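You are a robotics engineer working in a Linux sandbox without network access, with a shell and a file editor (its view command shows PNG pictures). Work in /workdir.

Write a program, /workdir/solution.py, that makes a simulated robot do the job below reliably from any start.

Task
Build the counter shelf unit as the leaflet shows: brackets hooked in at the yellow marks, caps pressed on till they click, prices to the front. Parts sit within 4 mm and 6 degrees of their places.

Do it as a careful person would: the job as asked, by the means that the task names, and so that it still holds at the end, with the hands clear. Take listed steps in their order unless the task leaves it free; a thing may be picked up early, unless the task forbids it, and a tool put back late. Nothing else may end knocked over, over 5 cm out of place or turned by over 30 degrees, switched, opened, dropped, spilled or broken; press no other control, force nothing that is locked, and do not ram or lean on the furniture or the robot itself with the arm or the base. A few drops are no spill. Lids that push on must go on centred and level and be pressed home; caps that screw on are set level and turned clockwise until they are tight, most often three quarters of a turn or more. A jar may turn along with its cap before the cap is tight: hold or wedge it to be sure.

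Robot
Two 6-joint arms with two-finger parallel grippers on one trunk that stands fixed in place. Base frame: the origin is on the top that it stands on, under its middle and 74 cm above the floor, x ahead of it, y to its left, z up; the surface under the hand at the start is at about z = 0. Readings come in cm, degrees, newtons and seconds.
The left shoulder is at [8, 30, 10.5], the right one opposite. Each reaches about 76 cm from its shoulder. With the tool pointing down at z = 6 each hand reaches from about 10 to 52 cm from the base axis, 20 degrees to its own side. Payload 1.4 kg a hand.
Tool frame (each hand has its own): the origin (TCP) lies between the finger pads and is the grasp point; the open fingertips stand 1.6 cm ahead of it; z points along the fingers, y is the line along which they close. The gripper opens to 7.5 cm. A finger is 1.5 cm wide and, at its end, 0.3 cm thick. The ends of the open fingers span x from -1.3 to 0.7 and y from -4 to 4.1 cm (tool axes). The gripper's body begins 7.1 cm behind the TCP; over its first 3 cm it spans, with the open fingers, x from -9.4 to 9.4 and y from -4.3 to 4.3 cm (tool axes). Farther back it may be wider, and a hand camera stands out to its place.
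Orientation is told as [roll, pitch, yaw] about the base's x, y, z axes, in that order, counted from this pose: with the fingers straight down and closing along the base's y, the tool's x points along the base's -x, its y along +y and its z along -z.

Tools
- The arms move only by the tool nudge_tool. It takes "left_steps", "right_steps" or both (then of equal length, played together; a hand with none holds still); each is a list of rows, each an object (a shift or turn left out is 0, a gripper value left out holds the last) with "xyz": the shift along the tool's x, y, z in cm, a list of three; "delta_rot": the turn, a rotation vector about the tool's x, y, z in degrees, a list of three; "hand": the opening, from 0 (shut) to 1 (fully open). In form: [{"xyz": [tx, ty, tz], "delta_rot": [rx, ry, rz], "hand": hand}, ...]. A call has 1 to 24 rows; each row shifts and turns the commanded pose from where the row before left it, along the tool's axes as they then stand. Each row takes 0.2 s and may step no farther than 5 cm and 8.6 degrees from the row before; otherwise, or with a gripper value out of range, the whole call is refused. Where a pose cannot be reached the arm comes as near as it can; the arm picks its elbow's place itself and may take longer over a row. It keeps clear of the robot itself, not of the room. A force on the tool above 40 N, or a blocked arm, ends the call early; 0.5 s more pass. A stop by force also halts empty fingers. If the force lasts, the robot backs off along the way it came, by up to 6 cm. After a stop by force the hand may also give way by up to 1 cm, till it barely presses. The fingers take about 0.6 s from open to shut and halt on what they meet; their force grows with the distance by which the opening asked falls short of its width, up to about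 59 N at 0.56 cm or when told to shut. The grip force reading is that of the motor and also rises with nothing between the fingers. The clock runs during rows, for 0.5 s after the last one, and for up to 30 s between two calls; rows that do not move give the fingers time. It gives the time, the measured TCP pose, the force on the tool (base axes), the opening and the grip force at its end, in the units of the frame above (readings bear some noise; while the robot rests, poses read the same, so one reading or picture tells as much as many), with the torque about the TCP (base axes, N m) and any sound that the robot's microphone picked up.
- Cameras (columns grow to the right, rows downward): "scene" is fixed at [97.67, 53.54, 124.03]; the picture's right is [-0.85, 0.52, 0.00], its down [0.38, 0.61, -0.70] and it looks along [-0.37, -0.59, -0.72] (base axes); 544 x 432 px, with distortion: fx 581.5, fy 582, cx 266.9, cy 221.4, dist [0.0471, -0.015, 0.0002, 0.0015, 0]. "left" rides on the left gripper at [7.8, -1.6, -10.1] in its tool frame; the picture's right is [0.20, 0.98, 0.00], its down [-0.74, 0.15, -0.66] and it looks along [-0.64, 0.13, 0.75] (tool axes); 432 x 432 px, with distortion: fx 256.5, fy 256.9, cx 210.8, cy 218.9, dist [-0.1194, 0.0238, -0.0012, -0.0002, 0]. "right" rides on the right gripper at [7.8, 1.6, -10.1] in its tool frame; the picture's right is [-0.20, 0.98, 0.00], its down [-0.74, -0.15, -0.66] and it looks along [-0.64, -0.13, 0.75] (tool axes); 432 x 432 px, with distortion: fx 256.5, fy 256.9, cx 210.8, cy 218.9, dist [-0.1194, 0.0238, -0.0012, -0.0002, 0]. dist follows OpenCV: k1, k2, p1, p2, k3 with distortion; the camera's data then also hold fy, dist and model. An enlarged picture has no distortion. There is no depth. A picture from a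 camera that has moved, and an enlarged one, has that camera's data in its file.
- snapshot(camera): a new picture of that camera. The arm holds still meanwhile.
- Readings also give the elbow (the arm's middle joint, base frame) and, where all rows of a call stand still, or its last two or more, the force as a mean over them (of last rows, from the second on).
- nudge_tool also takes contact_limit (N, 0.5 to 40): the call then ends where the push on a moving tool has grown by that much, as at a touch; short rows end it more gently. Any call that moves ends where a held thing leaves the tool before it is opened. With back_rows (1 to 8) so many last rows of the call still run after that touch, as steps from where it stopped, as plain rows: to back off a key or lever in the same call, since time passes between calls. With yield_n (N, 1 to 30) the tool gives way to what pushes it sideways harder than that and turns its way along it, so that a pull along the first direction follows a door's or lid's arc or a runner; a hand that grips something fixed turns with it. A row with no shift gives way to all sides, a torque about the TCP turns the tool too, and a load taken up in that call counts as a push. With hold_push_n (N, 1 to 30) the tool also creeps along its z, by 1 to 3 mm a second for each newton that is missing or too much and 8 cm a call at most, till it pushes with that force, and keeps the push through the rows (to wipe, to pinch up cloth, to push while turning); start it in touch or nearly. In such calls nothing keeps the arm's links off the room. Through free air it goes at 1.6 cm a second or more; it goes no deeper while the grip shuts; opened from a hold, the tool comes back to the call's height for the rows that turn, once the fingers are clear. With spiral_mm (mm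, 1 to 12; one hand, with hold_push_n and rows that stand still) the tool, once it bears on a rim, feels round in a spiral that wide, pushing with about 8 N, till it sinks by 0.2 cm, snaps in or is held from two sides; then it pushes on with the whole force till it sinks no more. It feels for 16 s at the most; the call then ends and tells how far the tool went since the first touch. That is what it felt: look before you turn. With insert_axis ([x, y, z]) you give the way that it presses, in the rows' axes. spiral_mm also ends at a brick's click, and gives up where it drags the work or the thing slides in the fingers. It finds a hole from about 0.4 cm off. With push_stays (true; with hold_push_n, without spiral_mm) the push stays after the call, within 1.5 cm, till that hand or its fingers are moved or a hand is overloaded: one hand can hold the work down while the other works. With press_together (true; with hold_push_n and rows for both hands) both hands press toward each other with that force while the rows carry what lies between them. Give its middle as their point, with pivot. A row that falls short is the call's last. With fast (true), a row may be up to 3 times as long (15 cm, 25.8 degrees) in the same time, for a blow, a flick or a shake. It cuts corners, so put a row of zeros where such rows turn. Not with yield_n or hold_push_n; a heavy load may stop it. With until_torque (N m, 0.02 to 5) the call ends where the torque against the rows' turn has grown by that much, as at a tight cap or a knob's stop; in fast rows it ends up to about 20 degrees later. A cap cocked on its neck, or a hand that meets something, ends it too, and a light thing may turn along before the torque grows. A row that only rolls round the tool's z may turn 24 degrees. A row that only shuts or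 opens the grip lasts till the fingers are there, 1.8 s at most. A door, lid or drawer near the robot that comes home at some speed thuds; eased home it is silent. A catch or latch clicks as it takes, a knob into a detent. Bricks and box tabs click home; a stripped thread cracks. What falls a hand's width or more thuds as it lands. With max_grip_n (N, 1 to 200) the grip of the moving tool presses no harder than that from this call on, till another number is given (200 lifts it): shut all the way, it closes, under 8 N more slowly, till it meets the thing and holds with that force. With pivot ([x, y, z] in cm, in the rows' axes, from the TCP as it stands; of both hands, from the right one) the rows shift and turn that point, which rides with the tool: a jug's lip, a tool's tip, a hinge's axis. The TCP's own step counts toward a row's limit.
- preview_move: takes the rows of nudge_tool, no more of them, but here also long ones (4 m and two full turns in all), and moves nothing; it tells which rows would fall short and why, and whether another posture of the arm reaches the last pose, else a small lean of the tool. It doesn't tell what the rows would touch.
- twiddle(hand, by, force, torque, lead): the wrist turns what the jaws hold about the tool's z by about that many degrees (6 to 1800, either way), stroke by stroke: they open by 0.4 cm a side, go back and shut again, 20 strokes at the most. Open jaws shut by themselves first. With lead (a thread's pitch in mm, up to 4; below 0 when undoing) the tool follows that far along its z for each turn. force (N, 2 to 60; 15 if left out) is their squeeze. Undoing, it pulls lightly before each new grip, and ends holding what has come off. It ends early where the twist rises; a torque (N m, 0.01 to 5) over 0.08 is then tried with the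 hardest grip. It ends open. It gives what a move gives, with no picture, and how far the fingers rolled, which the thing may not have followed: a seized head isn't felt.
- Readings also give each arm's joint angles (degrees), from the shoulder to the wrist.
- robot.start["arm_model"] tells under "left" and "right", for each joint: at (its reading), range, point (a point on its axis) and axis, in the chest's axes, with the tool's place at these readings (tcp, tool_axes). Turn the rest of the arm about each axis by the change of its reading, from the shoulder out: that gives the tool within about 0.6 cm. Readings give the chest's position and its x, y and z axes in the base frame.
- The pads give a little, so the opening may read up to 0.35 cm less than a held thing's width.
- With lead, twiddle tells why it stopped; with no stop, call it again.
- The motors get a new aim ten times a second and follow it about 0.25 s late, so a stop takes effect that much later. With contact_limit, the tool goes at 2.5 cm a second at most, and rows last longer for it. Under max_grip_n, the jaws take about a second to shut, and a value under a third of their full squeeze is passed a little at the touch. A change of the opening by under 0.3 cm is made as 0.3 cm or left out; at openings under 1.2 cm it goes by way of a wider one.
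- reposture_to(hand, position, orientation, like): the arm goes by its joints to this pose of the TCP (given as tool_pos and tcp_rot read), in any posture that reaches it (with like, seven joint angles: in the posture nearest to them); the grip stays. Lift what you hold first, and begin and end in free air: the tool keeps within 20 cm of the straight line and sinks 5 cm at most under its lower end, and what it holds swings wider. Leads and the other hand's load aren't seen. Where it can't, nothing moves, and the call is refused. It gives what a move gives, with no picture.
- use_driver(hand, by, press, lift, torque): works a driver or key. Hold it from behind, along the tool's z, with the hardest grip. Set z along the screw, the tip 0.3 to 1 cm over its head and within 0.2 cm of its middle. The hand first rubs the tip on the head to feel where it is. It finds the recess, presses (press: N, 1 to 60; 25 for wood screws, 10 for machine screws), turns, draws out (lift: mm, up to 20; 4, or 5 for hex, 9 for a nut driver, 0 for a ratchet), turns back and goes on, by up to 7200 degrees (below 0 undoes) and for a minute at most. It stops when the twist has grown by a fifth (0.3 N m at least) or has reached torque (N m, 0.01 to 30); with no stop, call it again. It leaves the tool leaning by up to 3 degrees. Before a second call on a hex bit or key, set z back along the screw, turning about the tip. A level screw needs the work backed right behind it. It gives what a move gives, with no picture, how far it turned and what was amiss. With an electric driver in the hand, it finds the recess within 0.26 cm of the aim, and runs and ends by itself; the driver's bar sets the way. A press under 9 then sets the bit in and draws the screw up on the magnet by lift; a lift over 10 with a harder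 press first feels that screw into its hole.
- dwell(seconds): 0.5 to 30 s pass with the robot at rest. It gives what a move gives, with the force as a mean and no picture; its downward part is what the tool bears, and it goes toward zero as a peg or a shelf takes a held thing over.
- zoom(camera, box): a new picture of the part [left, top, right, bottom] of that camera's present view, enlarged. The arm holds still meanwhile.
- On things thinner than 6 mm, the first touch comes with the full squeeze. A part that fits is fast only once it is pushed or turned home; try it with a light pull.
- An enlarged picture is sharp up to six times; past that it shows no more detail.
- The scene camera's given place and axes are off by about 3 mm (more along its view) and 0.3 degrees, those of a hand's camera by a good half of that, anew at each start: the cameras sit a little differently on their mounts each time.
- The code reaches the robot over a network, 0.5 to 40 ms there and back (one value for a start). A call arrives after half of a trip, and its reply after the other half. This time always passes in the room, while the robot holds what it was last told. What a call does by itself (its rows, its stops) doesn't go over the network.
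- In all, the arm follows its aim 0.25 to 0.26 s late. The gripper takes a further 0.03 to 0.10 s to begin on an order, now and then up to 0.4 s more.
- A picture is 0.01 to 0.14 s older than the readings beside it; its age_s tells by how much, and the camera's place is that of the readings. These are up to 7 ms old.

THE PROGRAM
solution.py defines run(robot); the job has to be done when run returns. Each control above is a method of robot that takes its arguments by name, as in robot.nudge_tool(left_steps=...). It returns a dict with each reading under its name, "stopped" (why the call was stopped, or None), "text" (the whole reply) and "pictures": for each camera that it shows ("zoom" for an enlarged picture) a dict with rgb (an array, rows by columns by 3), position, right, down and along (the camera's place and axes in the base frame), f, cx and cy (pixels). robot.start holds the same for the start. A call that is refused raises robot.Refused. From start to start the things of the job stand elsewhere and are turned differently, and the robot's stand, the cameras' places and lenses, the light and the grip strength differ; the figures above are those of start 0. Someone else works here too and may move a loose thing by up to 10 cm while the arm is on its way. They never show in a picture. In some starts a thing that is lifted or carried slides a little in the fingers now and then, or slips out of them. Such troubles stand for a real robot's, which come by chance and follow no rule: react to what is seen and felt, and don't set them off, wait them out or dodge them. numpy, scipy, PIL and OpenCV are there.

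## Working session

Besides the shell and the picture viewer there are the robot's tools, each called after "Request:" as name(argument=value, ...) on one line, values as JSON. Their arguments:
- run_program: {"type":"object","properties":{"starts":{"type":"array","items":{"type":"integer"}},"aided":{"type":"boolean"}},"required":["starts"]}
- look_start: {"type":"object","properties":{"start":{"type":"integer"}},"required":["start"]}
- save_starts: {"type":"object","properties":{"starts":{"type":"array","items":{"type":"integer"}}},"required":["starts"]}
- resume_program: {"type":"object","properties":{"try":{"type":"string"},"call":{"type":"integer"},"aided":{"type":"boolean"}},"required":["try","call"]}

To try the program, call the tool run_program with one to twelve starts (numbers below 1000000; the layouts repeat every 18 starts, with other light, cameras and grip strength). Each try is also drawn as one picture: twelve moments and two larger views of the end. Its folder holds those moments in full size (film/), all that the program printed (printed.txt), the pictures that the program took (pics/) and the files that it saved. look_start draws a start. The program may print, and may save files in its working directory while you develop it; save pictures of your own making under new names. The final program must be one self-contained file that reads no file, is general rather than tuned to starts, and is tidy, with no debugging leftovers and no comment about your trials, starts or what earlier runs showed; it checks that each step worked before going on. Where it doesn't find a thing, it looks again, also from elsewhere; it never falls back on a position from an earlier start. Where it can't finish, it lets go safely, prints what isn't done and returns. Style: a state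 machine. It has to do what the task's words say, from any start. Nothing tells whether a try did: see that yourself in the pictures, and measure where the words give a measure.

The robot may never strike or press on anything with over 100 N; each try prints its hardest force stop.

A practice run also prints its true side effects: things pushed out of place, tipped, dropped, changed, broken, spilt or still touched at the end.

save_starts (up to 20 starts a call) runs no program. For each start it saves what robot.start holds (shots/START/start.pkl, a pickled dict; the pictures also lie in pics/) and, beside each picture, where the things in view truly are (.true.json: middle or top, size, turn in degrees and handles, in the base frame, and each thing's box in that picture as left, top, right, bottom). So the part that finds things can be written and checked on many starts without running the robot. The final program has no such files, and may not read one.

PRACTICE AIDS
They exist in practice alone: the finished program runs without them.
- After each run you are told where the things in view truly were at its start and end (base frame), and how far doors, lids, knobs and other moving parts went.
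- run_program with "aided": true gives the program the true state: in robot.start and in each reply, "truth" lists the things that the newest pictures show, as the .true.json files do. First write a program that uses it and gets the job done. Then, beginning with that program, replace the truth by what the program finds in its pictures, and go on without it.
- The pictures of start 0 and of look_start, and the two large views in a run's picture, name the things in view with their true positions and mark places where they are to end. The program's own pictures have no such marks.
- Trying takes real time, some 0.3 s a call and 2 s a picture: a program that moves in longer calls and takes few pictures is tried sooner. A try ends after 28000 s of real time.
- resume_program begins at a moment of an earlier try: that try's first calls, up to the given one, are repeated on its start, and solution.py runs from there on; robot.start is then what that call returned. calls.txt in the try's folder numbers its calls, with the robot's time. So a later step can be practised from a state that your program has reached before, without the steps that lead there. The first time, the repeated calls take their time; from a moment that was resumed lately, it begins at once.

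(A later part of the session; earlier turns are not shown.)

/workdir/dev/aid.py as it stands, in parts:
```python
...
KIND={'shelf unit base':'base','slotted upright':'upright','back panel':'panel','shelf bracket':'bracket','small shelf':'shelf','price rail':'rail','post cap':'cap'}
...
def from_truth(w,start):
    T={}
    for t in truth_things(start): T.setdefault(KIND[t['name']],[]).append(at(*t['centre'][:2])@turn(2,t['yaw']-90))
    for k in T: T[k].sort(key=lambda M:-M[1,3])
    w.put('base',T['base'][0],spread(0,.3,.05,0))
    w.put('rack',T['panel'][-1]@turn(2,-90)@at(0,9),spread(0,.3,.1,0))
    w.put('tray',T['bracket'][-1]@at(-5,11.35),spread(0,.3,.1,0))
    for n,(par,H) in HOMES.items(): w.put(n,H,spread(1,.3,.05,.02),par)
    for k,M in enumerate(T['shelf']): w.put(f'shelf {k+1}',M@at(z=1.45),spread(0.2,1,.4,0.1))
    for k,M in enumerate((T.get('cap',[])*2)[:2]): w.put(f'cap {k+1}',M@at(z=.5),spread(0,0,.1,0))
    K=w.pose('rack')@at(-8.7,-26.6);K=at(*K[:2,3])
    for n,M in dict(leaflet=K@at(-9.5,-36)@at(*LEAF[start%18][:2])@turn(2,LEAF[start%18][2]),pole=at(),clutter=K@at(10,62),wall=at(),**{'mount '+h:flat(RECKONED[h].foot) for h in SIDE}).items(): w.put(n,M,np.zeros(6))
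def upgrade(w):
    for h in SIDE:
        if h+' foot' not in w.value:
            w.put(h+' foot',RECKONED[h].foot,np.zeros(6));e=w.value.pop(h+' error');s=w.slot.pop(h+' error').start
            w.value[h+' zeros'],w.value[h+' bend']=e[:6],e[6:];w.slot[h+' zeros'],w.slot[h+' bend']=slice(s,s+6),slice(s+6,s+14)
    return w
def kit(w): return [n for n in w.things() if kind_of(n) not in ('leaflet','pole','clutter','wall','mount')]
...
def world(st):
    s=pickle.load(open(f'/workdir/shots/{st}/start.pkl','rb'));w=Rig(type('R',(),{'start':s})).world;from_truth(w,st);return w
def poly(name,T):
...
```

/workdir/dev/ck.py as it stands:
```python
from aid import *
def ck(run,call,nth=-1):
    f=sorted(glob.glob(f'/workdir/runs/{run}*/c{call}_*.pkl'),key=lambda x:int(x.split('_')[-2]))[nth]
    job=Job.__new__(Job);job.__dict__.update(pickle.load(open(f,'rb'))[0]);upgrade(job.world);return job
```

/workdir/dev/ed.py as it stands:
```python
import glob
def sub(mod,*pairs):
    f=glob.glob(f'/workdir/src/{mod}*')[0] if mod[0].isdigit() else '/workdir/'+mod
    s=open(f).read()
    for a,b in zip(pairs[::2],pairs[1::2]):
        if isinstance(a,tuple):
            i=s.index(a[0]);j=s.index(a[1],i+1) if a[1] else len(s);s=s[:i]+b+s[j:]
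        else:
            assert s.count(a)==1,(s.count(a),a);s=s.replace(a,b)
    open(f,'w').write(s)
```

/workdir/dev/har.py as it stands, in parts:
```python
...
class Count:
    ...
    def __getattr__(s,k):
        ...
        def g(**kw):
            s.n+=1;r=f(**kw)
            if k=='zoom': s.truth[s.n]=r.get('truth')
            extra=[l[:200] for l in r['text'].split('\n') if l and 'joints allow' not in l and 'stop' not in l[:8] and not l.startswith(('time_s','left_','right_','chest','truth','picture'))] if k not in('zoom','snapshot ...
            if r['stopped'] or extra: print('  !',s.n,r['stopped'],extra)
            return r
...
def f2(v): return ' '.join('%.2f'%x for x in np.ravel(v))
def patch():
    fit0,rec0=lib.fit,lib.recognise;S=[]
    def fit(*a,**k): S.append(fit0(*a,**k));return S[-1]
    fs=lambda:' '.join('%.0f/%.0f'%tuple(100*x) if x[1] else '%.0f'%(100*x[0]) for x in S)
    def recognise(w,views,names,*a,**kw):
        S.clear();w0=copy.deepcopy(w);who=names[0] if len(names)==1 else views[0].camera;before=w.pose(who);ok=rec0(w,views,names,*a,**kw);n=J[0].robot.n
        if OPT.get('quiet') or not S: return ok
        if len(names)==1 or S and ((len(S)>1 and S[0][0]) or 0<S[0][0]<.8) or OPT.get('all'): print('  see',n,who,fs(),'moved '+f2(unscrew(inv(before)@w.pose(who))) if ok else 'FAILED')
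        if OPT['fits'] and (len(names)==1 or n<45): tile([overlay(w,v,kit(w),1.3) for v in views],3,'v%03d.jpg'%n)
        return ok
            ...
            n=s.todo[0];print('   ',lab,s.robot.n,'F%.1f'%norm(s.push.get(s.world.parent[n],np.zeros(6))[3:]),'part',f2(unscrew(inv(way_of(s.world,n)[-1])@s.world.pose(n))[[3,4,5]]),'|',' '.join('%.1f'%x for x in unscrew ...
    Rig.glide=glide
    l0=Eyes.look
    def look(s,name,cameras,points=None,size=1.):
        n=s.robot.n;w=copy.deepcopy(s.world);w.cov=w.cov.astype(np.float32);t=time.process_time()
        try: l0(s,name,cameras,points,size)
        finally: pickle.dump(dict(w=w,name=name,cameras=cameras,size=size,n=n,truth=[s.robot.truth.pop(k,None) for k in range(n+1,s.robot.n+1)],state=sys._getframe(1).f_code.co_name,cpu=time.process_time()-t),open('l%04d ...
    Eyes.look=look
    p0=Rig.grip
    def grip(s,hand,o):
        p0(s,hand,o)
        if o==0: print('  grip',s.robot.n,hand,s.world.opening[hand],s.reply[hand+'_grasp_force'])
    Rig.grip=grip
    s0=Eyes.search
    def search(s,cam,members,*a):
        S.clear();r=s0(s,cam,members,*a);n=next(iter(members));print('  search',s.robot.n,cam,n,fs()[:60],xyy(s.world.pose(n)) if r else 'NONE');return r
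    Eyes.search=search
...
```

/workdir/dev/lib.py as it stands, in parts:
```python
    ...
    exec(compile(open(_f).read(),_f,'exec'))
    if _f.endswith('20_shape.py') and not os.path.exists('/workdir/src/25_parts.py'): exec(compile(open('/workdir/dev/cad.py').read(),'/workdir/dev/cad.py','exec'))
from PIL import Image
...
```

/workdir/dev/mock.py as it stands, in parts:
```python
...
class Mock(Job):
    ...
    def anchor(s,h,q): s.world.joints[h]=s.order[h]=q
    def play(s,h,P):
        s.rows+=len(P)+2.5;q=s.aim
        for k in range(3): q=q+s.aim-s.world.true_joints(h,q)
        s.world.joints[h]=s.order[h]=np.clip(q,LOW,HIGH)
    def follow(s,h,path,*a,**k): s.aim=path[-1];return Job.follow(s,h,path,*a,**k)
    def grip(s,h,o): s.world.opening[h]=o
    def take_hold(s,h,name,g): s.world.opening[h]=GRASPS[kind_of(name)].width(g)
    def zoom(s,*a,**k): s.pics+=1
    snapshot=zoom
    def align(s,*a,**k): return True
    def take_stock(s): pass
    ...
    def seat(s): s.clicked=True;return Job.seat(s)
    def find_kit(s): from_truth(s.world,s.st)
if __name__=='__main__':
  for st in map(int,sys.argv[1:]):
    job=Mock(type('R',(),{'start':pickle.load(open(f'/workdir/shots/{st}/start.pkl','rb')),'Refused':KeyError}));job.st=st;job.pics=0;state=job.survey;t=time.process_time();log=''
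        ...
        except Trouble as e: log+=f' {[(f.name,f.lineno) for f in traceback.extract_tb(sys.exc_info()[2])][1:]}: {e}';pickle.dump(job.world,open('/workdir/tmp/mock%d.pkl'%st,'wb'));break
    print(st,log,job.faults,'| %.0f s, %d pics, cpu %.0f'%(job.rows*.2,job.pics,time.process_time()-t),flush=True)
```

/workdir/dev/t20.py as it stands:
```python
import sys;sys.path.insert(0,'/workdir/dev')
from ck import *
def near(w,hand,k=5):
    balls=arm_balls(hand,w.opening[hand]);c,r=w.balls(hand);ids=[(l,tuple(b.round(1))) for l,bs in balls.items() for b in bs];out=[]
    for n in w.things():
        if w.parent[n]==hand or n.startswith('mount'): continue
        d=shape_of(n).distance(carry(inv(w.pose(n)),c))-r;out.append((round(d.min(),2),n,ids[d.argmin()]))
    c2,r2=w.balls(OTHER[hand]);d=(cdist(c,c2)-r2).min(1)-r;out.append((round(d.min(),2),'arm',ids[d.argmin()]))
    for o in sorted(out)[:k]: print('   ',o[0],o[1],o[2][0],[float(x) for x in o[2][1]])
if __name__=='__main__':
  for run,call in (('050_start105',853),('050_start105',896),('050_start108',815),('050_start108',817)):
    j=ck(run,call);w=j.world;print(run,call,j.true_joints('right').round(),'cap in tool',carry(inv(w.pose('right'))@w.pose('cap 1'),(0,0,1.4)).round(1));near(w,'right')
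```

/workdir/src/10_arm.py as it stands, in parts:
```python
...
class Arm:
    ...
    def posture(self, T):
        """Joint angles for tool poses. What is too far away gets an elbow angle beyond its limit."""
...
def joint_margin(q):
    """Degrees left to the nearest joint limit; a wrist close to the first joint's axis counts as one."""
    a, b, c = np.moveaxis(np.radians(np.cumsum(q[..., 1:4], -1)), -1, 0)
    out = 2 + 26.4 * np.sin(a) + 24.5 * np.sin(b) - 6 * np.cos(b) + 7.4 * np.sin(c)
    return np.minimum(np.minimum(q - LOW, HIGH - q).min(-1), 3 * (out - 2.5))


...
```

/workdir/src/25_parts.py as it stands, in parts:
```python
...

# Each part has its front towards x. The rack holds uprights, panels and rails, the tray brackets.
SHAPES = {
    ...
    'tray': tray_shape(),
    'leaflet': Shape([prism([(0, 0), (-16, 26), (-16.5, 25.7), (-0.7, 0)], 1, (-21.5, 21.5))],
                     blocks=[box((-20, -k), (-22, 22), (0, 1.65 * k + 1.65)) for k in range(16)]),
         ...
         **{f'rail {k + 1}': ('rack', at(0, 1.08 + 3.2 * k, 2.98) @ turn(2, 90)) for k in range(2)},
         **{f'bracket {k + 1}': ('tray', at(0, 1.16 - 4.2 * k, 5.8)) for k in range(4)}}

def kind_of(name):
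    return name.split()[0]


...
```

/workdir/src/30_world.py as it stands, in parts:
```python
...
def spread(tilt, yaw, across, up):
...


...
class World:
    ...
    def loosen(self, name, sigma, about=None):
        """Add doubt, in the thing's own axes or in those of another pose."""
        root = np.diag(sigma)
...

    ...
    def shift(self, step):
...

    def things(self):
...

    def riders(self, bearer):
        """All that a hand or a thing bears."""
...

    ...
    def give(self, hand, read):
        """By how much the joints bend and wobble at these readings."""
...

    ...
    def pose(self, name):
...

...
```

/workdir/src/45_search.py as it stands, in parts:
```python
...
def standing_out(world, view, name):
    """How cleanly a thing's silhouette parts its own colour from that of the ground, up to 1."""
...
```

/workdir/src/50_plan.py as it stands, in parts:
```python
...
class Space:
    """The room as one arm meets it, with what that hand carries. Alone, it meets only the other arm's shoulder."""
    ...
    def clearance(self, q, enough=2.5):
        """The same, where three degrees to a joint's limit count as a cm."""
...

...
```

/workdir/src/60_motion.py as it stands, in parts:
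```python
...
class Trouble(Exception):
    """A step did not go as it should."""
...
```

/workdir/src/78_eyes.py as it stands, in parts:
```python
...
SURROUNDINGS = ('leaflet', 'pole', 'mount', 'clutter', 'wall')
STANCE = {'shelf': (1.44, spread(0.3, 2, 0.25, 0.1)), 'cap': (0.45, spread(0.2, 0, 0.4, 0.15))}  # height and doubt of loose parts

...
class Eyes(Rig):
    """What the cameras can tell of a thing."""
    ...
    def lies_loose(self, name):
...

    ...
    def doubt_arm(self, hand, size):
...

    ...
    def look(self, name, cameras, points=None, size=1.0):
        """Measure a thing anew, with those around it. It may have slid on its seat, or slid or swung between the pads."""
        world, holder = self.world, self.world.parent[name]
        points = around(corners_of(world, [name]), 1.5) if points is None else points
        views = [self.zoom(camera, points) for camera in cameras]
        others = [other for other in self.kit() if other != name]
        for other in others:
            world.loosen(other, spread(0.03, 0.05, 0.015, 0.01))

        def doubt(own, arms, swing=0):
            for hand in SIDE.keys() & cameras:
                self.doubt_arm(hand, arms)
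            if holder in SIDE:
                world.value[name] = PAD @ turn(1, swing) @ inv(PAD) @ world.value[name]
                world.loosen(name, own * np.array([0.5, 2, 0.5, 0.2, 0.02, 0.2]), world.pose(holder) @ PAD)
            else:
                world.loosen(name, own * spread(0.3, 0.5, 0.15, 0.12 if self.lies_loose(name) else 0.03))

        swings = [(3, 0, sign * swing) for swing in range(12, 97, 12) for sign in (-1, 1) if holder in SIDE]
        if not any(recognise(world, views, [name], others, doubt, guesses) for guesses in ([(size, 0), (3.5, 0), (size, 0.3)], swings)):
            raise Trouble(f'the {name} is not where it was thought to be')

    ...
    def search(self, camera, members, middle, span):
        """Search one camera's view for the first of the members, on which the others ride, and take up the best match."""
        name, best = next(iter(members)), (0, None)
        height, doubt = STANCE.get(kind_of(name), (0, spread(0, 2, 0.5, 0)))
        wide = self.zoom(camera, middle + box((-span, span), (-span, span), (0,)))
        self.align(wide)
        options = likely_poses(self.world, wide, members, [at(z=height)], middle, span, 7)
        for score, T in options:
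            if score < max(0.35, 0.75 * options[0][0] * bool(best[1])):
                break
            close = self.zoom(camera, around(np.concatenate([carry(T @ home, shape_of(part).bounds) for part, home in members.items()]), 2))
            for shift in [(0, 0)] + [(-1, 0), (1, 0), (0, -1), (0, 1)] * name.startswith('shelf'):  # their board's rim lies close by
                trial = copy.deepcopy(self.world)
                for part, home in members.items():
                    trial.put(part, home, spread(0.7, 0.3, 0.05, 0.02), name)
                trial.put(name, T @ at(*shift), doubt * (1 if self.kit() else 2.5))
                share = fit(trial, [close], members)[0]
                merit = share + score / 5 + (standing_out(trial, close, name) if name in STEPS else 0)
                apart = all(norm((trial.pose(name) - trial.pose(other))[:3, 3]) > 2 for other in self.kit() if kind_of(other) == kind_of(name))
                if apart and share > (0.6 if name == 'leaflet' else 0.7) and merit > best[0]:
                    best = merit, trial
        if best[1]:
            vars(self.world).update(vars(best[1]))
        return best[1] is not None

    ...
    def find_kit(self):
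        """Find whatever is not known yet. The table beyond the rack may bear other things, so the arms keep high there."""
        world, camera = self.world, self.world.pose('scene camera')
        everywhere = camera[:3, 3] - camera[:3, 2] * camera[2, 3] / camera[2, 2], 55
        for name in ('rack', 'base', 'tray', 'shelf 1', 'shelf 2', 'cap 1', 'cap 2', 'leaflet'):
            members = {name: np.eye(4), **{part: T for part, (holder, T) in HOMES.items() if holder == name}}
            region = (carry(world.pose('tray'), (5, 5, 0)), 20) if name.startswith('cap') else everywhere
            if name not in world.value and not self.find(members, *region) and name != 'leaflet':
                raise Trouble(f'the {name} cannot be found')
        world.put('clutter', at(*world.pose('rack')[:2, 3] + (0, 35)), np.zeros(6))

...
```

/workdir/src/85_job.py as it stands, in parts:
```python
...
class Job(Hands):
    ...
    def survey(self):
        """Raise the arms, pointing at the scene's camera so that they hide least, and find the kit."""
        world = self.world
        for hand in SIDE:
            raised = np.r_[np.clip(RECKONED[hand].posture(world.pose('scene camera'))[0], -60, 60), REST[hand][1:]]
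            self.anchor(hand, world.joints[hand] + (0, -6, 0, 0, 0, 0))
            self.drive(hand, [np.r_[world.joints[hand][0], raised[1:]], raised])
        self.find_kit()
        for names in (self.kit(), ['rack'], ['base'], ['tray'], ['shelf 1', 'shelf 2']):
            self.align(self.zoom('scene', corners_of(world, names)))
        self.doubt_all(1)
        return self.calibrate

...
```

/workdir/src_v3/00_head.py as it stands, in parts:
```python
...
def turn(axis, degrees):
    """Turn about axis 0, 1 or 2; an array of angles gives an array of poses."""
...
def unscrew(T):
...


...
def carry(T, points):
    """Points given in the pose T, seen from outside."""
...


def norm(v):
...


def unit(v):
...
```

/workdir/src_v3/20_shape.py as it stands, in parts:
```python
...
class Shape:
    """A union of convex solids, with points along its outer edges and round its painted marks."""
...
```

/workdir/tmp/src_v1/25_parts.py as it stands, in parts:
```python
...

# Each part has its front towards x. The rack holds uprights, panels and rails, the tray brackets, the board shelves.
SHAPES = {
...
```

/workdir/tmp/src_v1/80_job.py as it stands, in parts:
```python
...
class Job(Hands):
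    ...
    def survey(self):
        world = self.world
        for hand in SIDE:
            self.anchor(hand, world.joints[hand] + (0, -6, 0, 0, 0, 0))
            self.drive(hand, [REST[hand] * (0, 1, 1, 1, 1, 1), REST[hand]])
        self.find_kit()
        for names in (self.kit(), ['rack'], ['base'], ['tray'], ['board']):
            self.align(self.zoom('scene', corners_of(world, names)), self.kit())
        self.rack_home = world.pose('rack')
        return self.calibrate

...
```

View /workdir/tmp/a.png

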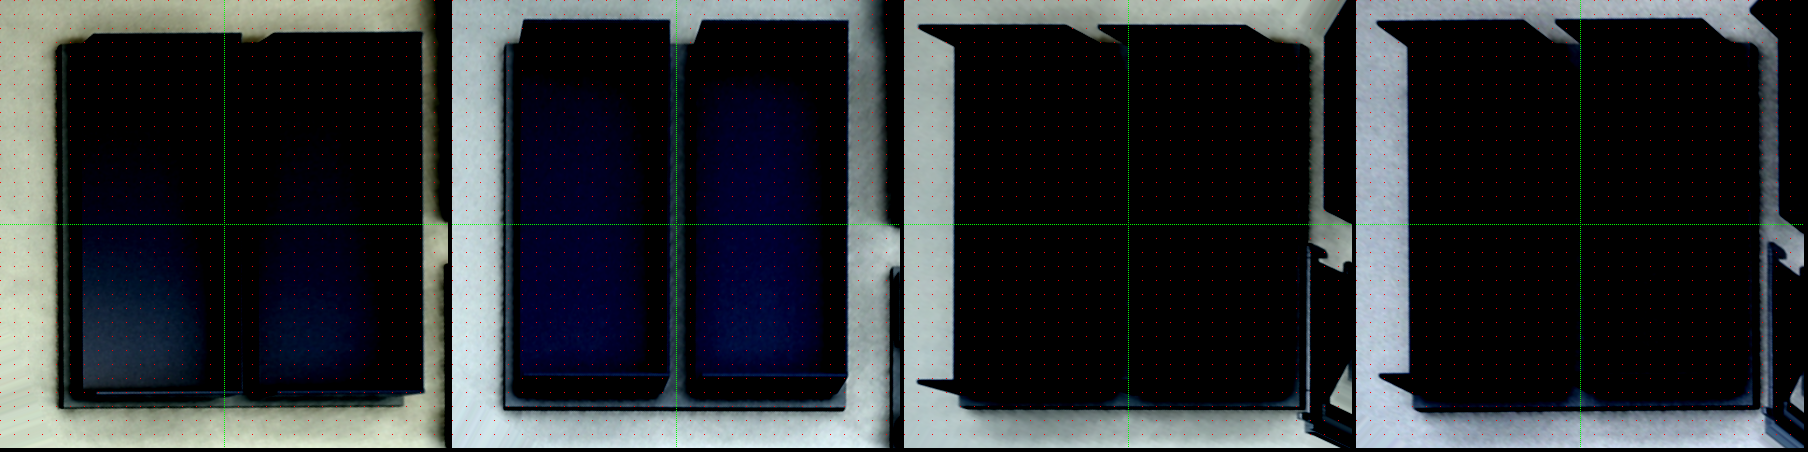

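```bash
cd /workdir && cat > /tmp/e.py <<'E'
import sys;sys.path.insert(0,'/workdir/dev')
from ed import sub
sub('25',"    'leaflet':","    'board': Shape([box((-12.2, 12.2), (-12.95, 12.95), (0, 0.65))]),\n    'leaflet':",
"for k in range(4)}}","for k in range(4)},\n         **{f'shelf {k + 1}': ('board', at(6.2 - 12.4 * k, 0, 1.45)) for k in range(2)}}",
"the tray brackets.","the tray brackets, the board shelves.")
sub('78',"STANCE = {'shelf': (1.44, spread(0.3, 2, 0.25, 0.1)), 'cap'","STANCE = {'cap'",
("        def doubt(own","            raise Trouble(f'the {name} is not where"),'''        def doubt(own, arms=0, shoved=0, slip=np.eye(4)):
            for hand in SIDE.keys() & cameras:
                self.doubt_arm(hand, arms)
            for other in self.kit():
                world.loosen(other, shoved * spread(0, 2, 0.6, 0) * (world.parent[other] is None))
            if holder in SIDE:
                world.value[name] = slip @ world.value[name]
                world.loosen(name, own * np.array([0.5, 2, 0.5, 0.2, 0.02, 0.2]), world.pose(holder) @ PAD)
            else:
                world.loosen(name, own * spread(0.3, 0.5, 0.15, 0.12 if self.lies_loose(name) else 0.03))

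        slips = [at(*-length * unit(world.pose(holder)[2, :3] * (1, 0, 1))) for length in (1, 2, 3)]
        slips += [PAD @ turn(1, sign * swing) @ inv(PAD) for swing in range(12, 97, 12) for sign in (-1, 1)]
        rounds = [(size,), (3.5,), (size, 0.3), (size, 0, 1)], [(3, 0, 0, slip) for slip in slips if holder in SIDE]
        if not any(recognise(world, views, [name], others, doubt, guesses) for guesses in rounds):
''',("            for shift in [(0, 0)]","        if best[1]:\n"),'''            trial = copy.deepcopy(self.world)
            for part, home in members.items():
                trial.put(part, home, spread(0.7, 0.3, 0.05, 0.02), name)
            trial.put(name, T, doubt * (1 if self.kit() else 2.5))
            share = fit(trial, [close], members)[0]
            merit = share + score / 5 + (standing_out(trial, close, name) if name in STEPS else 0)
            apart = all(norm((trial.pose(name) - trial.pose(other))[:3, 3]) > 2 for other in self.kit() if kind_of(other) == kind_of(name))
            if apart and share > (0.6 if name == 'leaflet' else 0.7) and merit > best[0]:
                best = merit, trial
''',"'tray', 'shelf 1', 'shelf 2', 'cap 1'","'tray', 'board', 'cap 1'")
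sub('85',"['shelf 1', 'shelf 2']","['board']")
sub('dev/aid.py',"    for n,(par,H) in HOMES","    w.put('board',T['shelf'][0]@at(-6.2),spread(0,.3,.1,0))\n    for n,(par,H) in HOMES",("    for k,M in enumerate(T['shelf'])","    for k,M in enumerate((T.get"),'',
'def upgrade',"MID={'base':(0,0,2.55),'upright':(0,0,13.5),'panel':(0,0,3.5),'cap':(0,0,0.8),'bracket':(5,0,-2.3),'shelf':(0,0,0.8),'rail':(0,0,-1.3),'rack':(0,.07,2)}\nKIND['panel and post holder']='rack'\ndef upgrade")
sub('dev/har.py',"            if k=='zoom': s.truth[s.n]=r.get('truth')","""            if k in('zoom','snapshot'):
                t=r.get('truth') or [];s.truth[s.n]=s.__dict__['last']=t if isinstance(t,list) else t.get('things',[])""",
"def patch():",'''SAID={}
def terr(w,truth):
    E={}
    for t in truth:
        N=[n for n in w.things() if kind_of(n)==KIND.get(t['name'])]
        if N and 'centre' in t:
            D={n:carry(w.pose(n),MID[kind_of(n)])-t['centre'] for n in N};n=min(D,key=lambda n:norm(D[n]))
            if n not in E or norm(D[n])>norm(E[n][0]): E[n]=D[n],t
    return E
def audit(s,truth,name=None):
    for n,(e,t) in terr(s.world,truth).items():
        if norm(e)>(.5 if n==name else .8) and norm(e-SAID.get(n,0))>.5: print('Truth',s.robot.n,n,'in '+str(s.world.parent[n]),'off by',e.round(1),'at',t['centre'],'tilt',t.get('tilt'));SAID[n]=e
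        elif norm(e)<.4: SAID.pop(n,None)
def patch():''',
"        finally: pickle.dump(","        finally: audit(s,[t for k in range(n+1,s.robot.n+1) for t in s.robot.truth.get(k,[])],name);pickle.dump(",
"    p0=Rig.grip","""    k0=Eyes.take_stock
    def take_stock(s):
        k0(s);audit(s,s.robot.last)
        if s.stage=='calibrate' and s.robot.last:
            E=terr(s.world,s.robot.last);e=np.array([x[0] for x in E.values()]);print('  cal',e.mean(0).round(2),'worst',list(E)[norm(e).argmax()],norm(e).max().round(2))
            for h in SIDE: print('  cal',h,s.world.value[h+' zeros'].round(1),unscrew(inv(RECKONED[h].foot)@s.world.value[h+' foot']).round(1))
    Eyes.take_stock=take_stock
    p0=Rig.grip""")
sub('dev/mock.py',("    def play(","    def follow"),'''    def play(s,h,P):
        s.rows+=len(P)+2.5;q=s.aim;s.world.joints[h]=s.order[h]=np.clip(q-s.world.give(h,q-s.world.give(h,q)),LOW+.5,HIGH-.5)
''',"    def follow(s,h,path,*a,**k): s.aim=path[-1];return Job.follow(s,h,path,*a,**k)",'''    def follow(s,h,path,*a,**k):
        s.aim=path[-1];f=[x.name for x in traceback.extract_stack()]
        if 'slide' not in f and 'survey' not in f and f[-4]!='back_up':
            g=Space(s.world,h,ignore=s.world.riders(h)).gap(path).min()
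            if g<0: s.hits.append('%s/%s %s %.1f'%(f[2],f[3],s.todo[:1],g))
        return Job.follow(s,h,path,*a,**k)''',
"    def find_kit(s): from_truth(s.world,s.st)",'''    def find_kit(s):
        w=s.world;a,b=np.linalg.eigh(w.cov);w.shift(b@(np.sqrt(a.clip(0))*np.random.default_rng(s.st).normal(size=len(a))));from_truth(w,s.st);s.hits=[]
        print(*(w.value[h+' zeros'].round(1) for h in SIDE))''','shots/{st}/start','shots/{st%18}/start',"job.faults,'|","job.faults,job.hits,'|")
E
python /tmp/e.py; ./sol "stop=lambda j,s:s=='clear_way',all=True"; (python dev/mock.py 0 1 2 3 4 5 6 7 8 > tmp/m1.txt 2>&1 &); sleep 100; cat tmp/m1.txt
```

```text
[ 0.4  0.  -0.2  2.4 -2.8 -0.6] [-0.6  0.3  0.4 -0.8 -0.8  2.1]
0 CCMMB u1 u2 p1 p2 p3 c1 c2 b1++ b2+ s1+ r1 b3 b4+ s2+ r2+ R R [] ["hand_over/reach ['shelf 2'] -0.0"] | 860 s, 319 pics, cpu 73
```

Request:
run_program(starts=[100,101,104,107,109,111], aided=true)

```text
start 100: the program ran to its end; ended at 92 s after 61 calls; force stops 0; side effects: none; picture: runs/055_start100/film.png
truly, at the start (base frame, cm): shelf unit base middle [27.4, -31.0, 2.6], turned 92.0 degrees; slotted upright middle [38.5, 3.2, 13.9], turned 90.0 degrees; slotted upright middle [28.5, 3.2, 13.9], turned 90.0 degrees; back panel middle [36.5, -13.9, 3.9], turned 180.0 degrees; back panel middle [36.5, -10.6, 3.9], turned 180.0 degrees; back panel middle [36.5, -7.3, 3.9], turned 180.0 degrees; shelf bracket middle [45.9, -43.2, 3.5], turned 90.0 degrees; shelf bracket middle [45.9, -39.0, 3.5], turned 90.0 degrees; small shelf middle [36.5, -66.7, 2.3], turned 180.0 degrees; price rail middle [36.5, -4.0, 1.7], turned -180.0 degrees; shelf bracket middle [45.9, -34.8, 3.5], turned 90.0 degrees; shelf bracket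 middle [45.9, -30.6, 3.5], turned 90.0 degrees; small shelf middle [36.5, -54.3, 2.3], turned -180.0 degrees; price rail middle [36.5, -0.8, 1.7], turned -180.0 degrees; post cap middle [46.9, -26.2, 1.3], turned 56.0 degrees; post cap middle [43.9, -20.5, 1.3], turned 90.0 degrees
truly, at the end (base frame, cm): shelf unit base middle [27.4, -31.0, 2.6], turned 92.0 degrees; slotted upright middle [38.5, 3.2, 13.9], turned 90.0 degrees; slotted upright middle [28.5, 3.2, 13.9], turned 90.0 degrees; back panel middle [36.5, -13.9, 3.9], turned 180.0 degrees; back panel middle [36.5, -10.6, 3.9], turned 180.0 degrees; back panel middle [36.5, -7.3, 3.9], turned 180.0 degrees; shelf bracket middle [45.9, -43.2, 3.5], turned 90.0 degrees; shelf bracket middle [45.9, -39.0, 3.5], turned 90.0 degrees; small shelf middle [36.5, -66.7, 2.3], turned 180.0 degrees; price rail middle [36.5, -4.0, 1.7], turned -180.0 degrees; shelf bracket middle [45.9, -34.8, 3.5], turned 90.0 degrees; shelf bracket middle [45.9, -30.6, 3.5], turned 90.0 degrees; small shelf middle [36.5, -54.3, 2.3], turned -180.0 degrees; price rail middle [36.5, -0.8, 1.7], turned -180.0 degrees; post cap middle [46.9, -26.2, 1.3], turned 56.0 degrees; post cap middle [43.9, -20.5, 1.3], turned 90.0 degrees

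start 101: the program ran to its end; ended at 99 s after 64 calls; force stops 0; side effects: none; picture: runs/055_start101/film.png
truly, at the start (base frame, cm): shelf unit base middle [27.8, -26.5, 2.6], turned 90.0 degrees; slotted upright middle [38.5, 8.2, 13.9], turned 90.0 degrees; slotted upright middle [28.5, 8.2, 13.9], turned 90.0 degrees; back panel middle [36.5, -8.9, 3.9], turned 180.0 degrees; back panel middle [36.5, -5.6, 3.9], turned 180.0 degrees; back panel middle [36.5, -2.3, 3.9], turned 180.0 degrees; shelf bracket middle [45.9, -38.2, 3.5], turned 90.0 degrees; shelf bracket middle [45.9, -34.0, 3.5], turned 90.0 degrees; small shelf middle [36.5, -61.7, 2.3], turned 180.0 degrees; price rail middle [36.5, 1.0, 1.7], turned -180.0 degrees; shelf bracket middle [45.9, -29.8, 3.5], turned 90.0 degrees; shelf bracket middle [45.9, -25.6, 3.5], turned 90.0 degrees; small shelf middle [36.5, -49.3, 2.3], turned -180.0 degrees; price rail middle [36.5, 4.2, 1.7], turned -180.0 degrees; post cap middle [48.6, -19.3, 1.3], turned 77.0 degrees; post cap middle [43.9, -15.5, 1.3], turned 90.0 degrees
truly, at the end (base frame, cm): shelf unit base middle [27.8, -26.5, 2.6], turned 90.0 degrees; slotted upright middle [38.5, 8.2, 13.9], turned 90.0 degrees; slotted upright middle [28.5, 8.2, 13.9], turned 90.0 degrees; back panel middle [36.5, -8.9, 3.9], turned 180.0 degrees; back panel middle [36.5, -5.6, 3.9], turned 180.0 degrees; back panel middle [36.5, -2.3, 3.9], turned 180.0 degrees; shelf bracket middle [45.9, -38.2, 3.5], turned 90.0 degrees; shelf bracket middle [45.9, -34.0, 3.5], turned 90.0 degrees; small shelf middle [36.5, -61.7, 2.3], turned 180.0 degrees; price rail middle [36.5, 1.0, 1.7], turned -180.0 degrees; shelf bracket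 middle [45.9, -29.8, 3.5], turned 90.0 degrees; shelf bracket middle [45.9, -25.6, 3.5], turned 90.0 degrees; small shelf middle [36.5, -49.3, 2.3], turned -180.0 degrees; price rail middle [36.5, 4.2, 1.7], turned -180.0 degrees; post cap middle [48.6, -19.3, 1.3], turned 77.0 degrees; post cap middle [43.9, -15.5, 1.3], turned 90.0 degrees

start 104: the program ran to its end; ended at 96 s after 36 calls; force stops 0; side effects: none; picture: runs/055_start104/film.png
truly, at the start (base frame, cm): shelf unit base middle [27.8, -21.5, 2.6], turned 90.0 degrees; slotted upright middle [38.5, 13.2, 13.9], turned 90.0 degrees; slotted upright middle [28.5, 13.2, 13.9], turned 90.0 degrees; back panel middle [36.5, -3.9, 3.9], turned 180.0 degrees; back panel middle [36.5, -0.6, 3.9], turned 180.0 degrees; back panel middle [36.5, 2.7, 3.9], turned 180.0 degrees; shelf bracket middle [45.9, -33.2, 3.5], turned 90.0 degrees; shelf bracket middle [45.9, -29.0, 3.5], turned 90.0 degrees; small shelf middle [36.5, -56.7, 2.3], turned 180.0 degrees; price rail middle [36.5, 6.0, 1.7], turned -180.0 degrees; shelf bracket middle [45.9, -24.8, 3.5], turned 90.0 degrees; shelf bracket middle [45.9, -20.6, 3.5], turned 90.0 degrees; small shelf middle [36.5, -44.3, 2.3], turned -180.0 degrees; price rail middle [36.5, 9.2, 1.7], turned -180.0 degrees; post cap middle [47.9, -15.0, 1.3], turned 90.0 degrees; post cap middle [43.5, -12.2, 1.3], turned -95.0 degrees
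truly, at the end (base frame, cm): shelf unit base middle [27.8, -21.5, 2.6], turned 90.0 degrees; slotted upright middle [38.5, 13.2, 13.9], turned 90.0 degrees; slotted upright middle [28.5, 13.2, 13.9], turned 90.0 degrees; back panel middle [36.5, -3.9, 3.9], turned 180.0 degrees; back panel middle [36.5, -0.6, 3.9], turned 180.0 degrees; back panel middle [36.5, 2.7, 3.9], turned 180.0 degrees; shelf bracket middle [45.9, -33.2, 3.5], turned 90.0 degrees; shelf bracket middle [45.9, -29.0, 3.5], turned 90.0 degrees; small shelf middle [36.5, -56.7, 2.3], turned 180.0 degrees; price rail middle [36.5, 6.0, 1.7], turned -180.0 degrees; shelf bracket middle [45.9, -24.8, 3.5], turned 90.0 degrees; shelf bracket middle [45.9, -20.6, 3.5], turned 90.0 degrees; small shelf middle [36.5, -44.3, 2.3], turned -180.0 degrees; price rail middle [36.5, 9.2, 1.7], turned -180.0 degrees; post cap middle [47.9, -15.0, 1.3], turned 90.0 degrees; post cap middle [43.5, -12.2, 1.3], turned -95.0 degrees

start 107: the program ran to its end; ended at 96 s after 56 calls; force stops 0; side effects: none; picture: runs/055_start107/film.png
truly, at the start (base frame, cm): shelf unit base middle [27.8, -36.5, 2.6], turned 90.0 degrees; slotted upright middle [40.0, -2.3, 13.9], turned 90.0 degrees; slotted upright middle [30.0, -2.3, 13.9], turned 90.0 degrees; back panel middle [38.0, -19.4, 3.9], turned 180.0 degrees; back panel middle [38.0, -16.1, 3.9], turned 180.0 degrees; back panel middle [38.0, -12.8, 3.9], turned 180.0 degrees; shelf bracket middle [45.9, -48.2, 3.5], turned 90.0 degrees; shelf bracket middle [45.9, -44.0, 3.5], turned 90.0 degrees; small shelf middle [36.5, -71.7, 2.3], turned 180.0 degrees; price rail middle [38.0, -9.5, 1.7], turned 180.0 degrees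; shelf bracket middle [45.9, -39.8, 3.5], turned 90.0 degrees; shelf bracket middle [45.9, -35.6, 3.5], turned 90.0 degrees; small shelf middle [36.5, -59.3, 2.3], turned -180.0 degrees; price rail middle [38.0, -6.3, 1.7], turned 180.0 degrees; post cap middle [39.9, -30.6, 1.3], turned -20.0 degrees; post cap middle [45.0, -26.2, 1.3], turned -68.0 degrees
truly, at the end (base frame, cm): shelf unit base middle [27.8, -36.5, 2.6], turned 90.0 degrees; slotted upright middle [40.0, -2.3, 13.9], turned 90.0 degrees; slotted upright middle [30.0, -2.3, 13.9], turned 90.0 degrees; back panel middle [38.0, -19.4, 3.9], turned 180.0 degrees; back panel middle [38.0, -16.1, 3.9], turned 180.0 degrees; back panel middle [38.0, -12.8, 3.9], turned 180.0 degrees; shelf bracket middle [45.9, -48.2, 3.5], turned 90.0 degrees; shelf bracket middle [45.9, -44.0, 3.5], turned 90.0 degrees; small shelf middle [36.5, -71.7, 2.3], turned 180.0 degrees; price rail middle [38.0, -9.5, 1.7], turned 180.0 degrees; shelf bracket middle [45.9, -39.8, 3.5], turned 90.0 degrees; shelf bracket middle [45.9, -35.6, 3.5], turned 90.0 degrees; small shelf middle [36.5, -59.3, 2.3], turned -180.0 degrees; price rail middle [38.0, -6.3, 1.7], turned 180.0 degrees; post cap middle [39.9, -30.6, 1.3], turned -20.0 degrees; post cap middle [45.0, -26.2, 1.3], turned -68.0 degrees

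start 109: the program ran to its end; ended at 91 s after 58 calls; force stops 0; side effects: none; picture: runs/055_start109/film.png
truly, at the start (base frame, cm): shelf unit base middle [25.8, -36.4, 2.6], turned -1.0 degrees; slotted upright middle [43.5, -2.3, 13.9], turned 91.0 degrees; slotted upright middle [33.5, -2.4, 13.9], turned 91.0 degrees; back panel middle [41.7, -19.4, 3.9], turned -179.0 degrees; back panel middle [41.7, -16.1, 3.9], turned -179.0 degrees; back panel middle [41.6, -12.8, 3.9], turned -179.0 degrees; shelf bracket middle [50.0, -48.5, 3.5], turned 88.0 degrees; shelf bracket middle [50.1, -44.3, 3.5], turned 88.0 degrees; small shelf middle [41.5, -71.7, 2.3], turned 180.0 degrees; price rail middle [41.6, -9.5, 1.7], turned -179.0 degrees; shelf bracket middle [50.3, -40.1, 3.5], turned 88.0 degrees; shelf bracket middle [50.4, -35.9, 3.5], turned 88.0 degrees; small shelf middle [41.5, -59.3, 2.3], turned -180.0 degrees; price rail middle [41.6, -6.3, 1.7], turned -179.0 degrees; post cap middle [52.6, -30.4, 1.3], turned 88.0 degrees; post cap middle [48.8, -25.7, 1.3], turned 88.0 degrees
truly, at the end (base frame, cm): shelf unit base middle [25.8, -36.4, 2.6], turned -1.0 degrees; slotted upright middle [43.5, -2.3, 13.9], turned 91.0 degrees; slotted upright middle [33.5, -2.4, 13.9], turned 91.0 degrees; back panel middle [41.7, -19.4, 3.9], turned -179.0 degrees; back panel middle [41.7, -16.1, 3.9], turned -179.0 degrees; back panel middle [41.6, -12.8, 3.9], turned -179.0 degrees; shelf bracket middle [50.0, -48.5, 3.5], turned 88.0 degrees; shelf bracket middle [50.1, -44.3, 3.5], turned 88.0 degrees; small shelf middle [41.5, -71.7, 2.3], turned 180.0 degrees; price rail middle [41.6, -9.5, 1.7], turned -179.0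 degrees; shelf bracket middle [50.3, -40.1, 3.5], turned 88.0 degrees; shelf bracket middle [50.4, -35.9, 3.5], turned 88.0 degrees; small shelf middle [41.5, -59.3, 2.3], turned -180.0 degrees; price rail middle [41.6, -6.3, 1.7], turned -179.0 degrees; post cap middle [52.6, -30.4, 1.3], turned 88.0 degrees; post cap middle [48.8, -25.7, 1.3], turned 88.0 degrees

start 111: the program ran to its end; ended at 107 s after 60 calls; force stops 0; side effects: none; picture: runs/055_start111/film.png
truly, at the start (base frame, cm): shelf unit base middle [22.8, -41.5, 2.6], turned 90.0 degrees; slotted upright middle [33.5, -6.8, 13.9], turned 90.0 degrees; slotted upright middle [23.5, -6.8, 13.9], turned 90.0 degrees; back panel middle [31.5, -23.9, 3.9], turned 180.0 degrees; back panel middle [31.5, -20.6, 3.9], turned 180.0 degrees; back panel middle [31.5, -17.3, 3.9], turned 180.0 degrees; shelf bracket middle [40.9, -53.2, 3.5], turned 90.0 degrees; shelf bracket middle [40.9, -49.0, 3.5], turned 90.0 degrees; small shelf middle [31.5, -76.7, 2.3], turned 180.0 degrees; price rail middle [31.5, -14.0, 1.7], turned -180.0 degrees; shelf bracket middle [40.9, -44.8, 3.5], turned 90.0 degrees; shelf bracket middle [40.9, -40.6, 3.5], turned 90.0 degrees; small shelf middle [31.5, -64.3, 2.3], turned -180.0 degrees; price rail middle [31.5, -10.8, 1.7], turned -180.0 degrees; post cap middle [34.8, -35.4, 1.3], turned -147.0 degrees; post cap middle [40.7, -29.4, 1.3], turned 137.0 degrees
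truly, at the end (base frame, cm): shelf unit base middle [22.8, -41.5, 2.6], turned 90.0 degrees; slotted upright middle [33.5, -6.8, 13.9], turned 90.0 degrees; slotted upright middle [23.5, -6.8, 13.9], turned 90.0 degrees; back panel middle [31.5, -23.9, 3.9], turned 180.0 degrees; back panel middle [31.5, -20.6, 3.9], turned 180.0 degrees; back panel middle [31.5, -17.3, 3.9], turned 180.0 degrees; shelf bracket middle [40.9, -53.2, 3.5], turned 90.0 degrees; shelf bracket middle [40.9, -49.0, 3.5], turned 90.0 degrees; small shelf middle [31.5, -76.7, 2.3], turned 180.0 degrees; price rail middle [31.5, -14.0, 1.7], turned -180.0 degrees; shelf bracket middle [40.9, -44.8, 3.5], turned 90.0 degrees; shelf bracket middle [40.9, -40.6, 3.5], turned 90.0 degrees; small shelf middle [31.5, -64.3, 2.3], turned -180.0 degrees; price rail middle [31.5, -10.8, 1.7], turned -180.0 degrees; post cap middle [34.8, -35.4, 1.3], turned -147.0 degrees; post cap middle [40.7, -29.4, 1.3], turned 137.0 degrees
```

```bash
cd /workdir && for s in 100 101 107 109 111; do grep -h "cal \|^[a-zA-DF-Z]\|FAILED\|NONE" runs/055_start$s/log.txt | cut -c1-150; done; ./lg 055_start104 | cut -c1-120 | head -40; ./lg 055_start111 | grep see| cut -c1-120; cat tmp/m1.txt
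```

```text
  cal [ 0.18  0.05 -0.02] worst shelf 2 0.3
  cal right [0.5 0.1 0.1 1.8 0.6 5.1] [-0.1 -1.3  0.   1.1 -0.4 -0.3]
  cal left [-0.  -0.4 -0.3 -2.8  0.8 -0. ] [ 0.1 -0.5 -0.  -1.   0.3  0.2]
  see 48 left camera 41 47 47 FAILED
  cal [ 0.08  0.09 -0.04] worst upright 1 0.22
  cal right [ 0.4 -0.4  0.3 -0.9  2.5 -1. ] [-0.1 -1.1  0.   0.   0.6 -0.1]
  cal left [ 0.  -0.2 -0.1 -0.2  0.   0. ] [ 0.  -0.6 -0.   0.1 -0.  -0. ]
  cal [ 0.13  0.05 -0.05] worst upright 1 0.31
  cal right [ 0.2 -0.4  0.3 -0.9  2.5 -1.1] [-0.  -1.1  0.   0.1  0.7 -0.1]
  cal left [-1.1 -0.2 -0.4 -5.5 -1.8  2.2] [-0.2 -1.3  0.  -1.7  0.1 -0. ]
  cal [ 0.   -0.15 -0.05] worst cap 2 0.67
  cal right [ 0.1  0.3  0.4  1.7  0.8 -4.4] [-0.  -1.4 -0.   1.2  0.4 -0.2]
  cal left [-0.  -0.4 -0.  -1.8  0.5  2.9] [-0.1 -0.6  0.  -0.5  0.  -0.1]
  cal [ 0.1  -0.12 -0.02] worst bracket 3 0.23
  cal right [-0.4  0.  -0.4  3.1 -1.  -1.6] [-0.1 -0.7  0.   1.4  0.  -0.3]
  cal left [-0.2  0.4 -0.   0.7 -1.   2.2] [-0.1 -1.6  0.   0.5 -0.4 -0.2]
  cal [-0.06  0.02 -0.03] worst shelf 1 0.18
  cal right [ 0.3 -0.3  0.1 -0.1  0.8 -4. ] [-0.  -0.9 -0.   0.3  0.4 -0.1]
  cal left [-0.1 -0.1  0.3  0.4  0.2  0.2] [ 0.  -1.3 -0.   0.6  0.1 -0.2]
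/workdir/runs/055_start104
== 0 survey ['upright 1'] t0 cpu1
  search 6 scene rack 94 (36.2 4.9 0.1)
  see 7 scene camera 98 moved 0.01 0.02 -0.02 -0.00 0.01 0.03
  search 8 scene base 98 98 (27.4 -21.7 0.1)
  see 9 scene camera 98 moved 0.00 0.00 0.00 0.00 0.01 0.01
  search 10 scene tray 98 96 (40.7 -22.0 0.1)
  see 11 scene camera 96 moved -0.01 0.01 -0.02 -0.01 -0.01 -0.01
  search 15 scene board 96 96 80 95 77 (36.3 -50.8 90.2)
  see 16 scene camera 97 moved -0.00 -0.00 0.01 0.00 -0.01 -0.03
  search 17 scene cap 1 97 98 (43.2 -12.3 -77.7)
  see 18 scene camera 97 moved 0.00 -0.00 0.01 0.01 0.00 -0.01
  search 19 scene cap 2 97 98 (47.6 -15.1 -180.0)
  see 20 scene camera 97 moved -0.01 0.00 -0.02 -0.01 -0.01 -0.01
  search 23 scene leaflet 97 81 81 80 (16.7 -57.9 -1.6)
  see 24 scene camera 98 moved -0.02 0.01 -0.01 -0.02 -0.02 -0.02
  see 25 scene camera 99 moved 0.03 -0.00 0.00 0.00 0.05 0.01
  see 26 scene camera 97 moved -0.01 -0.00 0.00 0.01 -0.02 -0.02
  see 27 scene camera 97 moved -0.00 0.01 -0.02 -0.02 -0.00 0.01
  see 28 scene camera 98 moved -0.01 0.00 -0.01 -0.00 -0.02 -0.02
== 28 calibrate ['upright 1'] t10 cpu21
  see 33 right camera 98 moved -0.53 -1.72 -1.22 0.22 0.58 0.21
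calibrate: the right arm has no clear way
== 33 recover ['upright 1'] t53 cpu35
recover: the right arm has no clear way
== 33 recover ['upright 1'] t53 cpu43
recover: the right arm has no clear way
== 33 recover ['upright 1'] t53 cpu50
recover: the right arm has no clear way
== 33 recover ['upright 1'] t53 cpu57
recover: the right arm has no clear way
== 33 recover ['upright 1'] t53 cpu64
recover: the right arm has no clear way
== 33 recover ['upright 1'] t53 cpu71
recover: the right arm has no clear way
== 33 recover ['upright 1'] t53 cpu78
recover: the right arm has no clear way
== 33 recover ['upright 1'] t53 cpu85
recover: the right arm has no clear way
== 33 recover ['upright 1'] t53 cpu92
  see 8 scene camera 97 moved 0.01 0.00 -0.00 -0.00 0.01 0.04
  see 10 scene camera 96 moved 0.01 -0.01 0.03 0.01 0.02 0.03
  see 18 scene camera 95 moved -0.01 0.00 -0.01 -0.00 -0.02 -0.01
  see 20 scene camera 95 moved -0.01 -0.00 0.01 0.01 -0.03 -0.04
  see 23 scene camera 95 moved 0.00 -0.00 0.01 0.00 0.01 -0.01
  see 25 scene camera 97 moved -0.02 0.00 -0.01 -0.01 -0.03 -0.02
  see 27 scene camera 98 moved -0.02 0.00 -0.01 -0.01 -0.03 -0.02
  see 28 scene camera 99 moved 0.03 0.00 -0.01 -0.01 0.07 0.02
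  see 29 scene camera 96 moved 0.00 -0.00 0.01 -0.00 0.01 0.01
  see 30 scene camera 95 moved 0.02 0.01 -0.01 -0.01 0.04 0.03
  see 31 scene camera 97 moved -0.01 0.01 -0.02 -0.01 -0.02 -0.01
  see 34 right camera 96 moved 0.88 2.31 -3.15 -0.73 0.43 0.26
  see 37 right camera 93 moved 0.09 0.11 -0.07 0.02 0.12 0.08
  see 39 right camera 92 moved -0.43 0.01 0.29 -0.07 -0.05 0.09
  see 41 right camera 92 moved 0.04 0.55 0.07 -0.21 -0.06 -0.12
  see 44 right camera 95 moved -0.07 0.05 0.03 0.05 0.08 0.07
  see 47 left camera 92 moved 0.76 -0.32 1.05 0.12 -0.39 -0.05
  see 50 left camera 92 moved 0.40 -0.35 0.41 0.30 0.20 -0.17
  see 52 left camera 94 moved -0.09 -0.19 0.07 -0.03 0.07 0.13
  see 55 left camera 96 moved -0.09 0.08 0.07 -0.01 -0.05 0.05
  see 57 left camera 92 moved -0.09 0.05 -0.23 -0.06 -0.01 0.10
[ 0.4  0.  -0.2  2.4 -2.8 -0.6] [-0.6  0.3  0.4 -0.8 -0.8  2.1]
0 CCMMB u1 u2 p1 p2 p3 c1 c2 b1++ b2+ s1+ r1 b3 b4+ s2+ r2+ R R [] ["hand_over/reach ['shelf 2'] -0.0"] | 860 s, 319 pics, cpu 73
[-0.5  0.6 -0.1  0.2 -0.8 -0.1] [-0.5 -0.3 -0.3  1.3  0.8  0.5]
1 CCMMB u1 u2 p1 p2 p3 c1 c2 b1+ b2+ s1+ r1 b3 b4+ s2+ r2+ R R [] [] | 856 s, 314 pics, cpu 85
[ 0.4 -0.6 -0.2 -1.3  1.4  0.1] [ 0.1  0.3 -0.   2.3  2.1  1.8]
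2 CCMMBB u1 u2 p1 p2 p3 c1 c2 b1+ b2+ s1+ r1 b3 b4+ s2+ r2 R R [] ["back_up/let_go ['upright 1'] -0.1", "back_up/let_go ['upright 1'] -0.1", "back_up/let_go ['upright 1'] -0.1", "back_up/let_go ['upright 1'] -0.1", "seat/seat ['panel 1'] -0.1", "seat/seat ['panel 1'] -0.0"] | 848 s, 317 pics, cpu 75
```

```bash
cd /workdir && cat > dev/t34.py <<'E'
from t20 import *
j=ck('055_start104',33,0);w=j.world;q=w.posture('right');print(q,w.posture('left'),joint_margin(q));near(w,'right');s=Space(w,'right');print(s.clearance(np.linspace(q,REST['right'],30)),s.gap(np.linspace(q,REST['right'],30)))
E
python dev/t34.py; ./lg 055_start107 | grep -i "cap"; ./v 055_start101 48
```

```text
[  45.51   12.58   73.79   73.25    5.57 -105.  ] [ 39.94 -19.85  80.08  59.96   0.27   0.51] 12.999210243695742
    2.06 leaflet 1 [0.0, 0.0, 0.0, 4.6]
    8.09 upright 2 6 [-8.4, -5.2, -6.3, 1.2]
    9.15 base 1 [0.0, 0.0, 0.0, 4.6]
    9.36 upright 1 6 [-8.4, -5.2, -6.3, 1.2]
    13.02 panel 3 6 [-0.2, 3.9, 1.3, 0.4]
[2.5  2.5  2.5  2.5  2.5  2.33 2.16 2.   1.84 1.69 1.55 1.42 1.29 1.18 1.07 0.94 0.84 0.76 0.67 0.61 0.58 0.57 0.58 0.59 0.59 0.6  0.62 0.65 0.69 0.75] [2.5  2.5  2.5  2.5  2.5  2.33 2.16 2.   1.84 1.69 1.55 1.42 1.29 1.18 1.07 0.94 0.84 0.76 0.67 0.61 0.58 0.57 0.58 0.59 0.59 0.6  0.62 0.65 0.69 0.75]
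  search 19 scene cap 1 96 98 98 (44.8 -25.5 147.5)
  search 21 scene cap 2 96 98 (39.7 -29.8 168.0)
  cal [ 0.   -0.15 -0.05] worst cap 2 0.67
END ['upright 1', 'upright 2', 'panel 1', 'panel 2', 'panel 3', 'cap 1', 'cap 2', 'bracket 1', 'bracket 2', 'shelf 1', 'rail 1', 'bracket 3', 'bracket 4', 'shelf 2', 'rail 2'] []Traceback (most recent call last):
  File "/workdir/./v", line 8, in <module>
    f=sorted(glob.glob(f'{d}/v{int(a):03d}*.jpg'))[0] if a.isdigit() else sorted(glob.glob(f'{d}/{a}*'))[0]
      ~~~~~~~~~~~~~~~~~~~~~~~~~~~~~~~~~~~~~~~~~~~~^^^
IndexError: list index out of range
```

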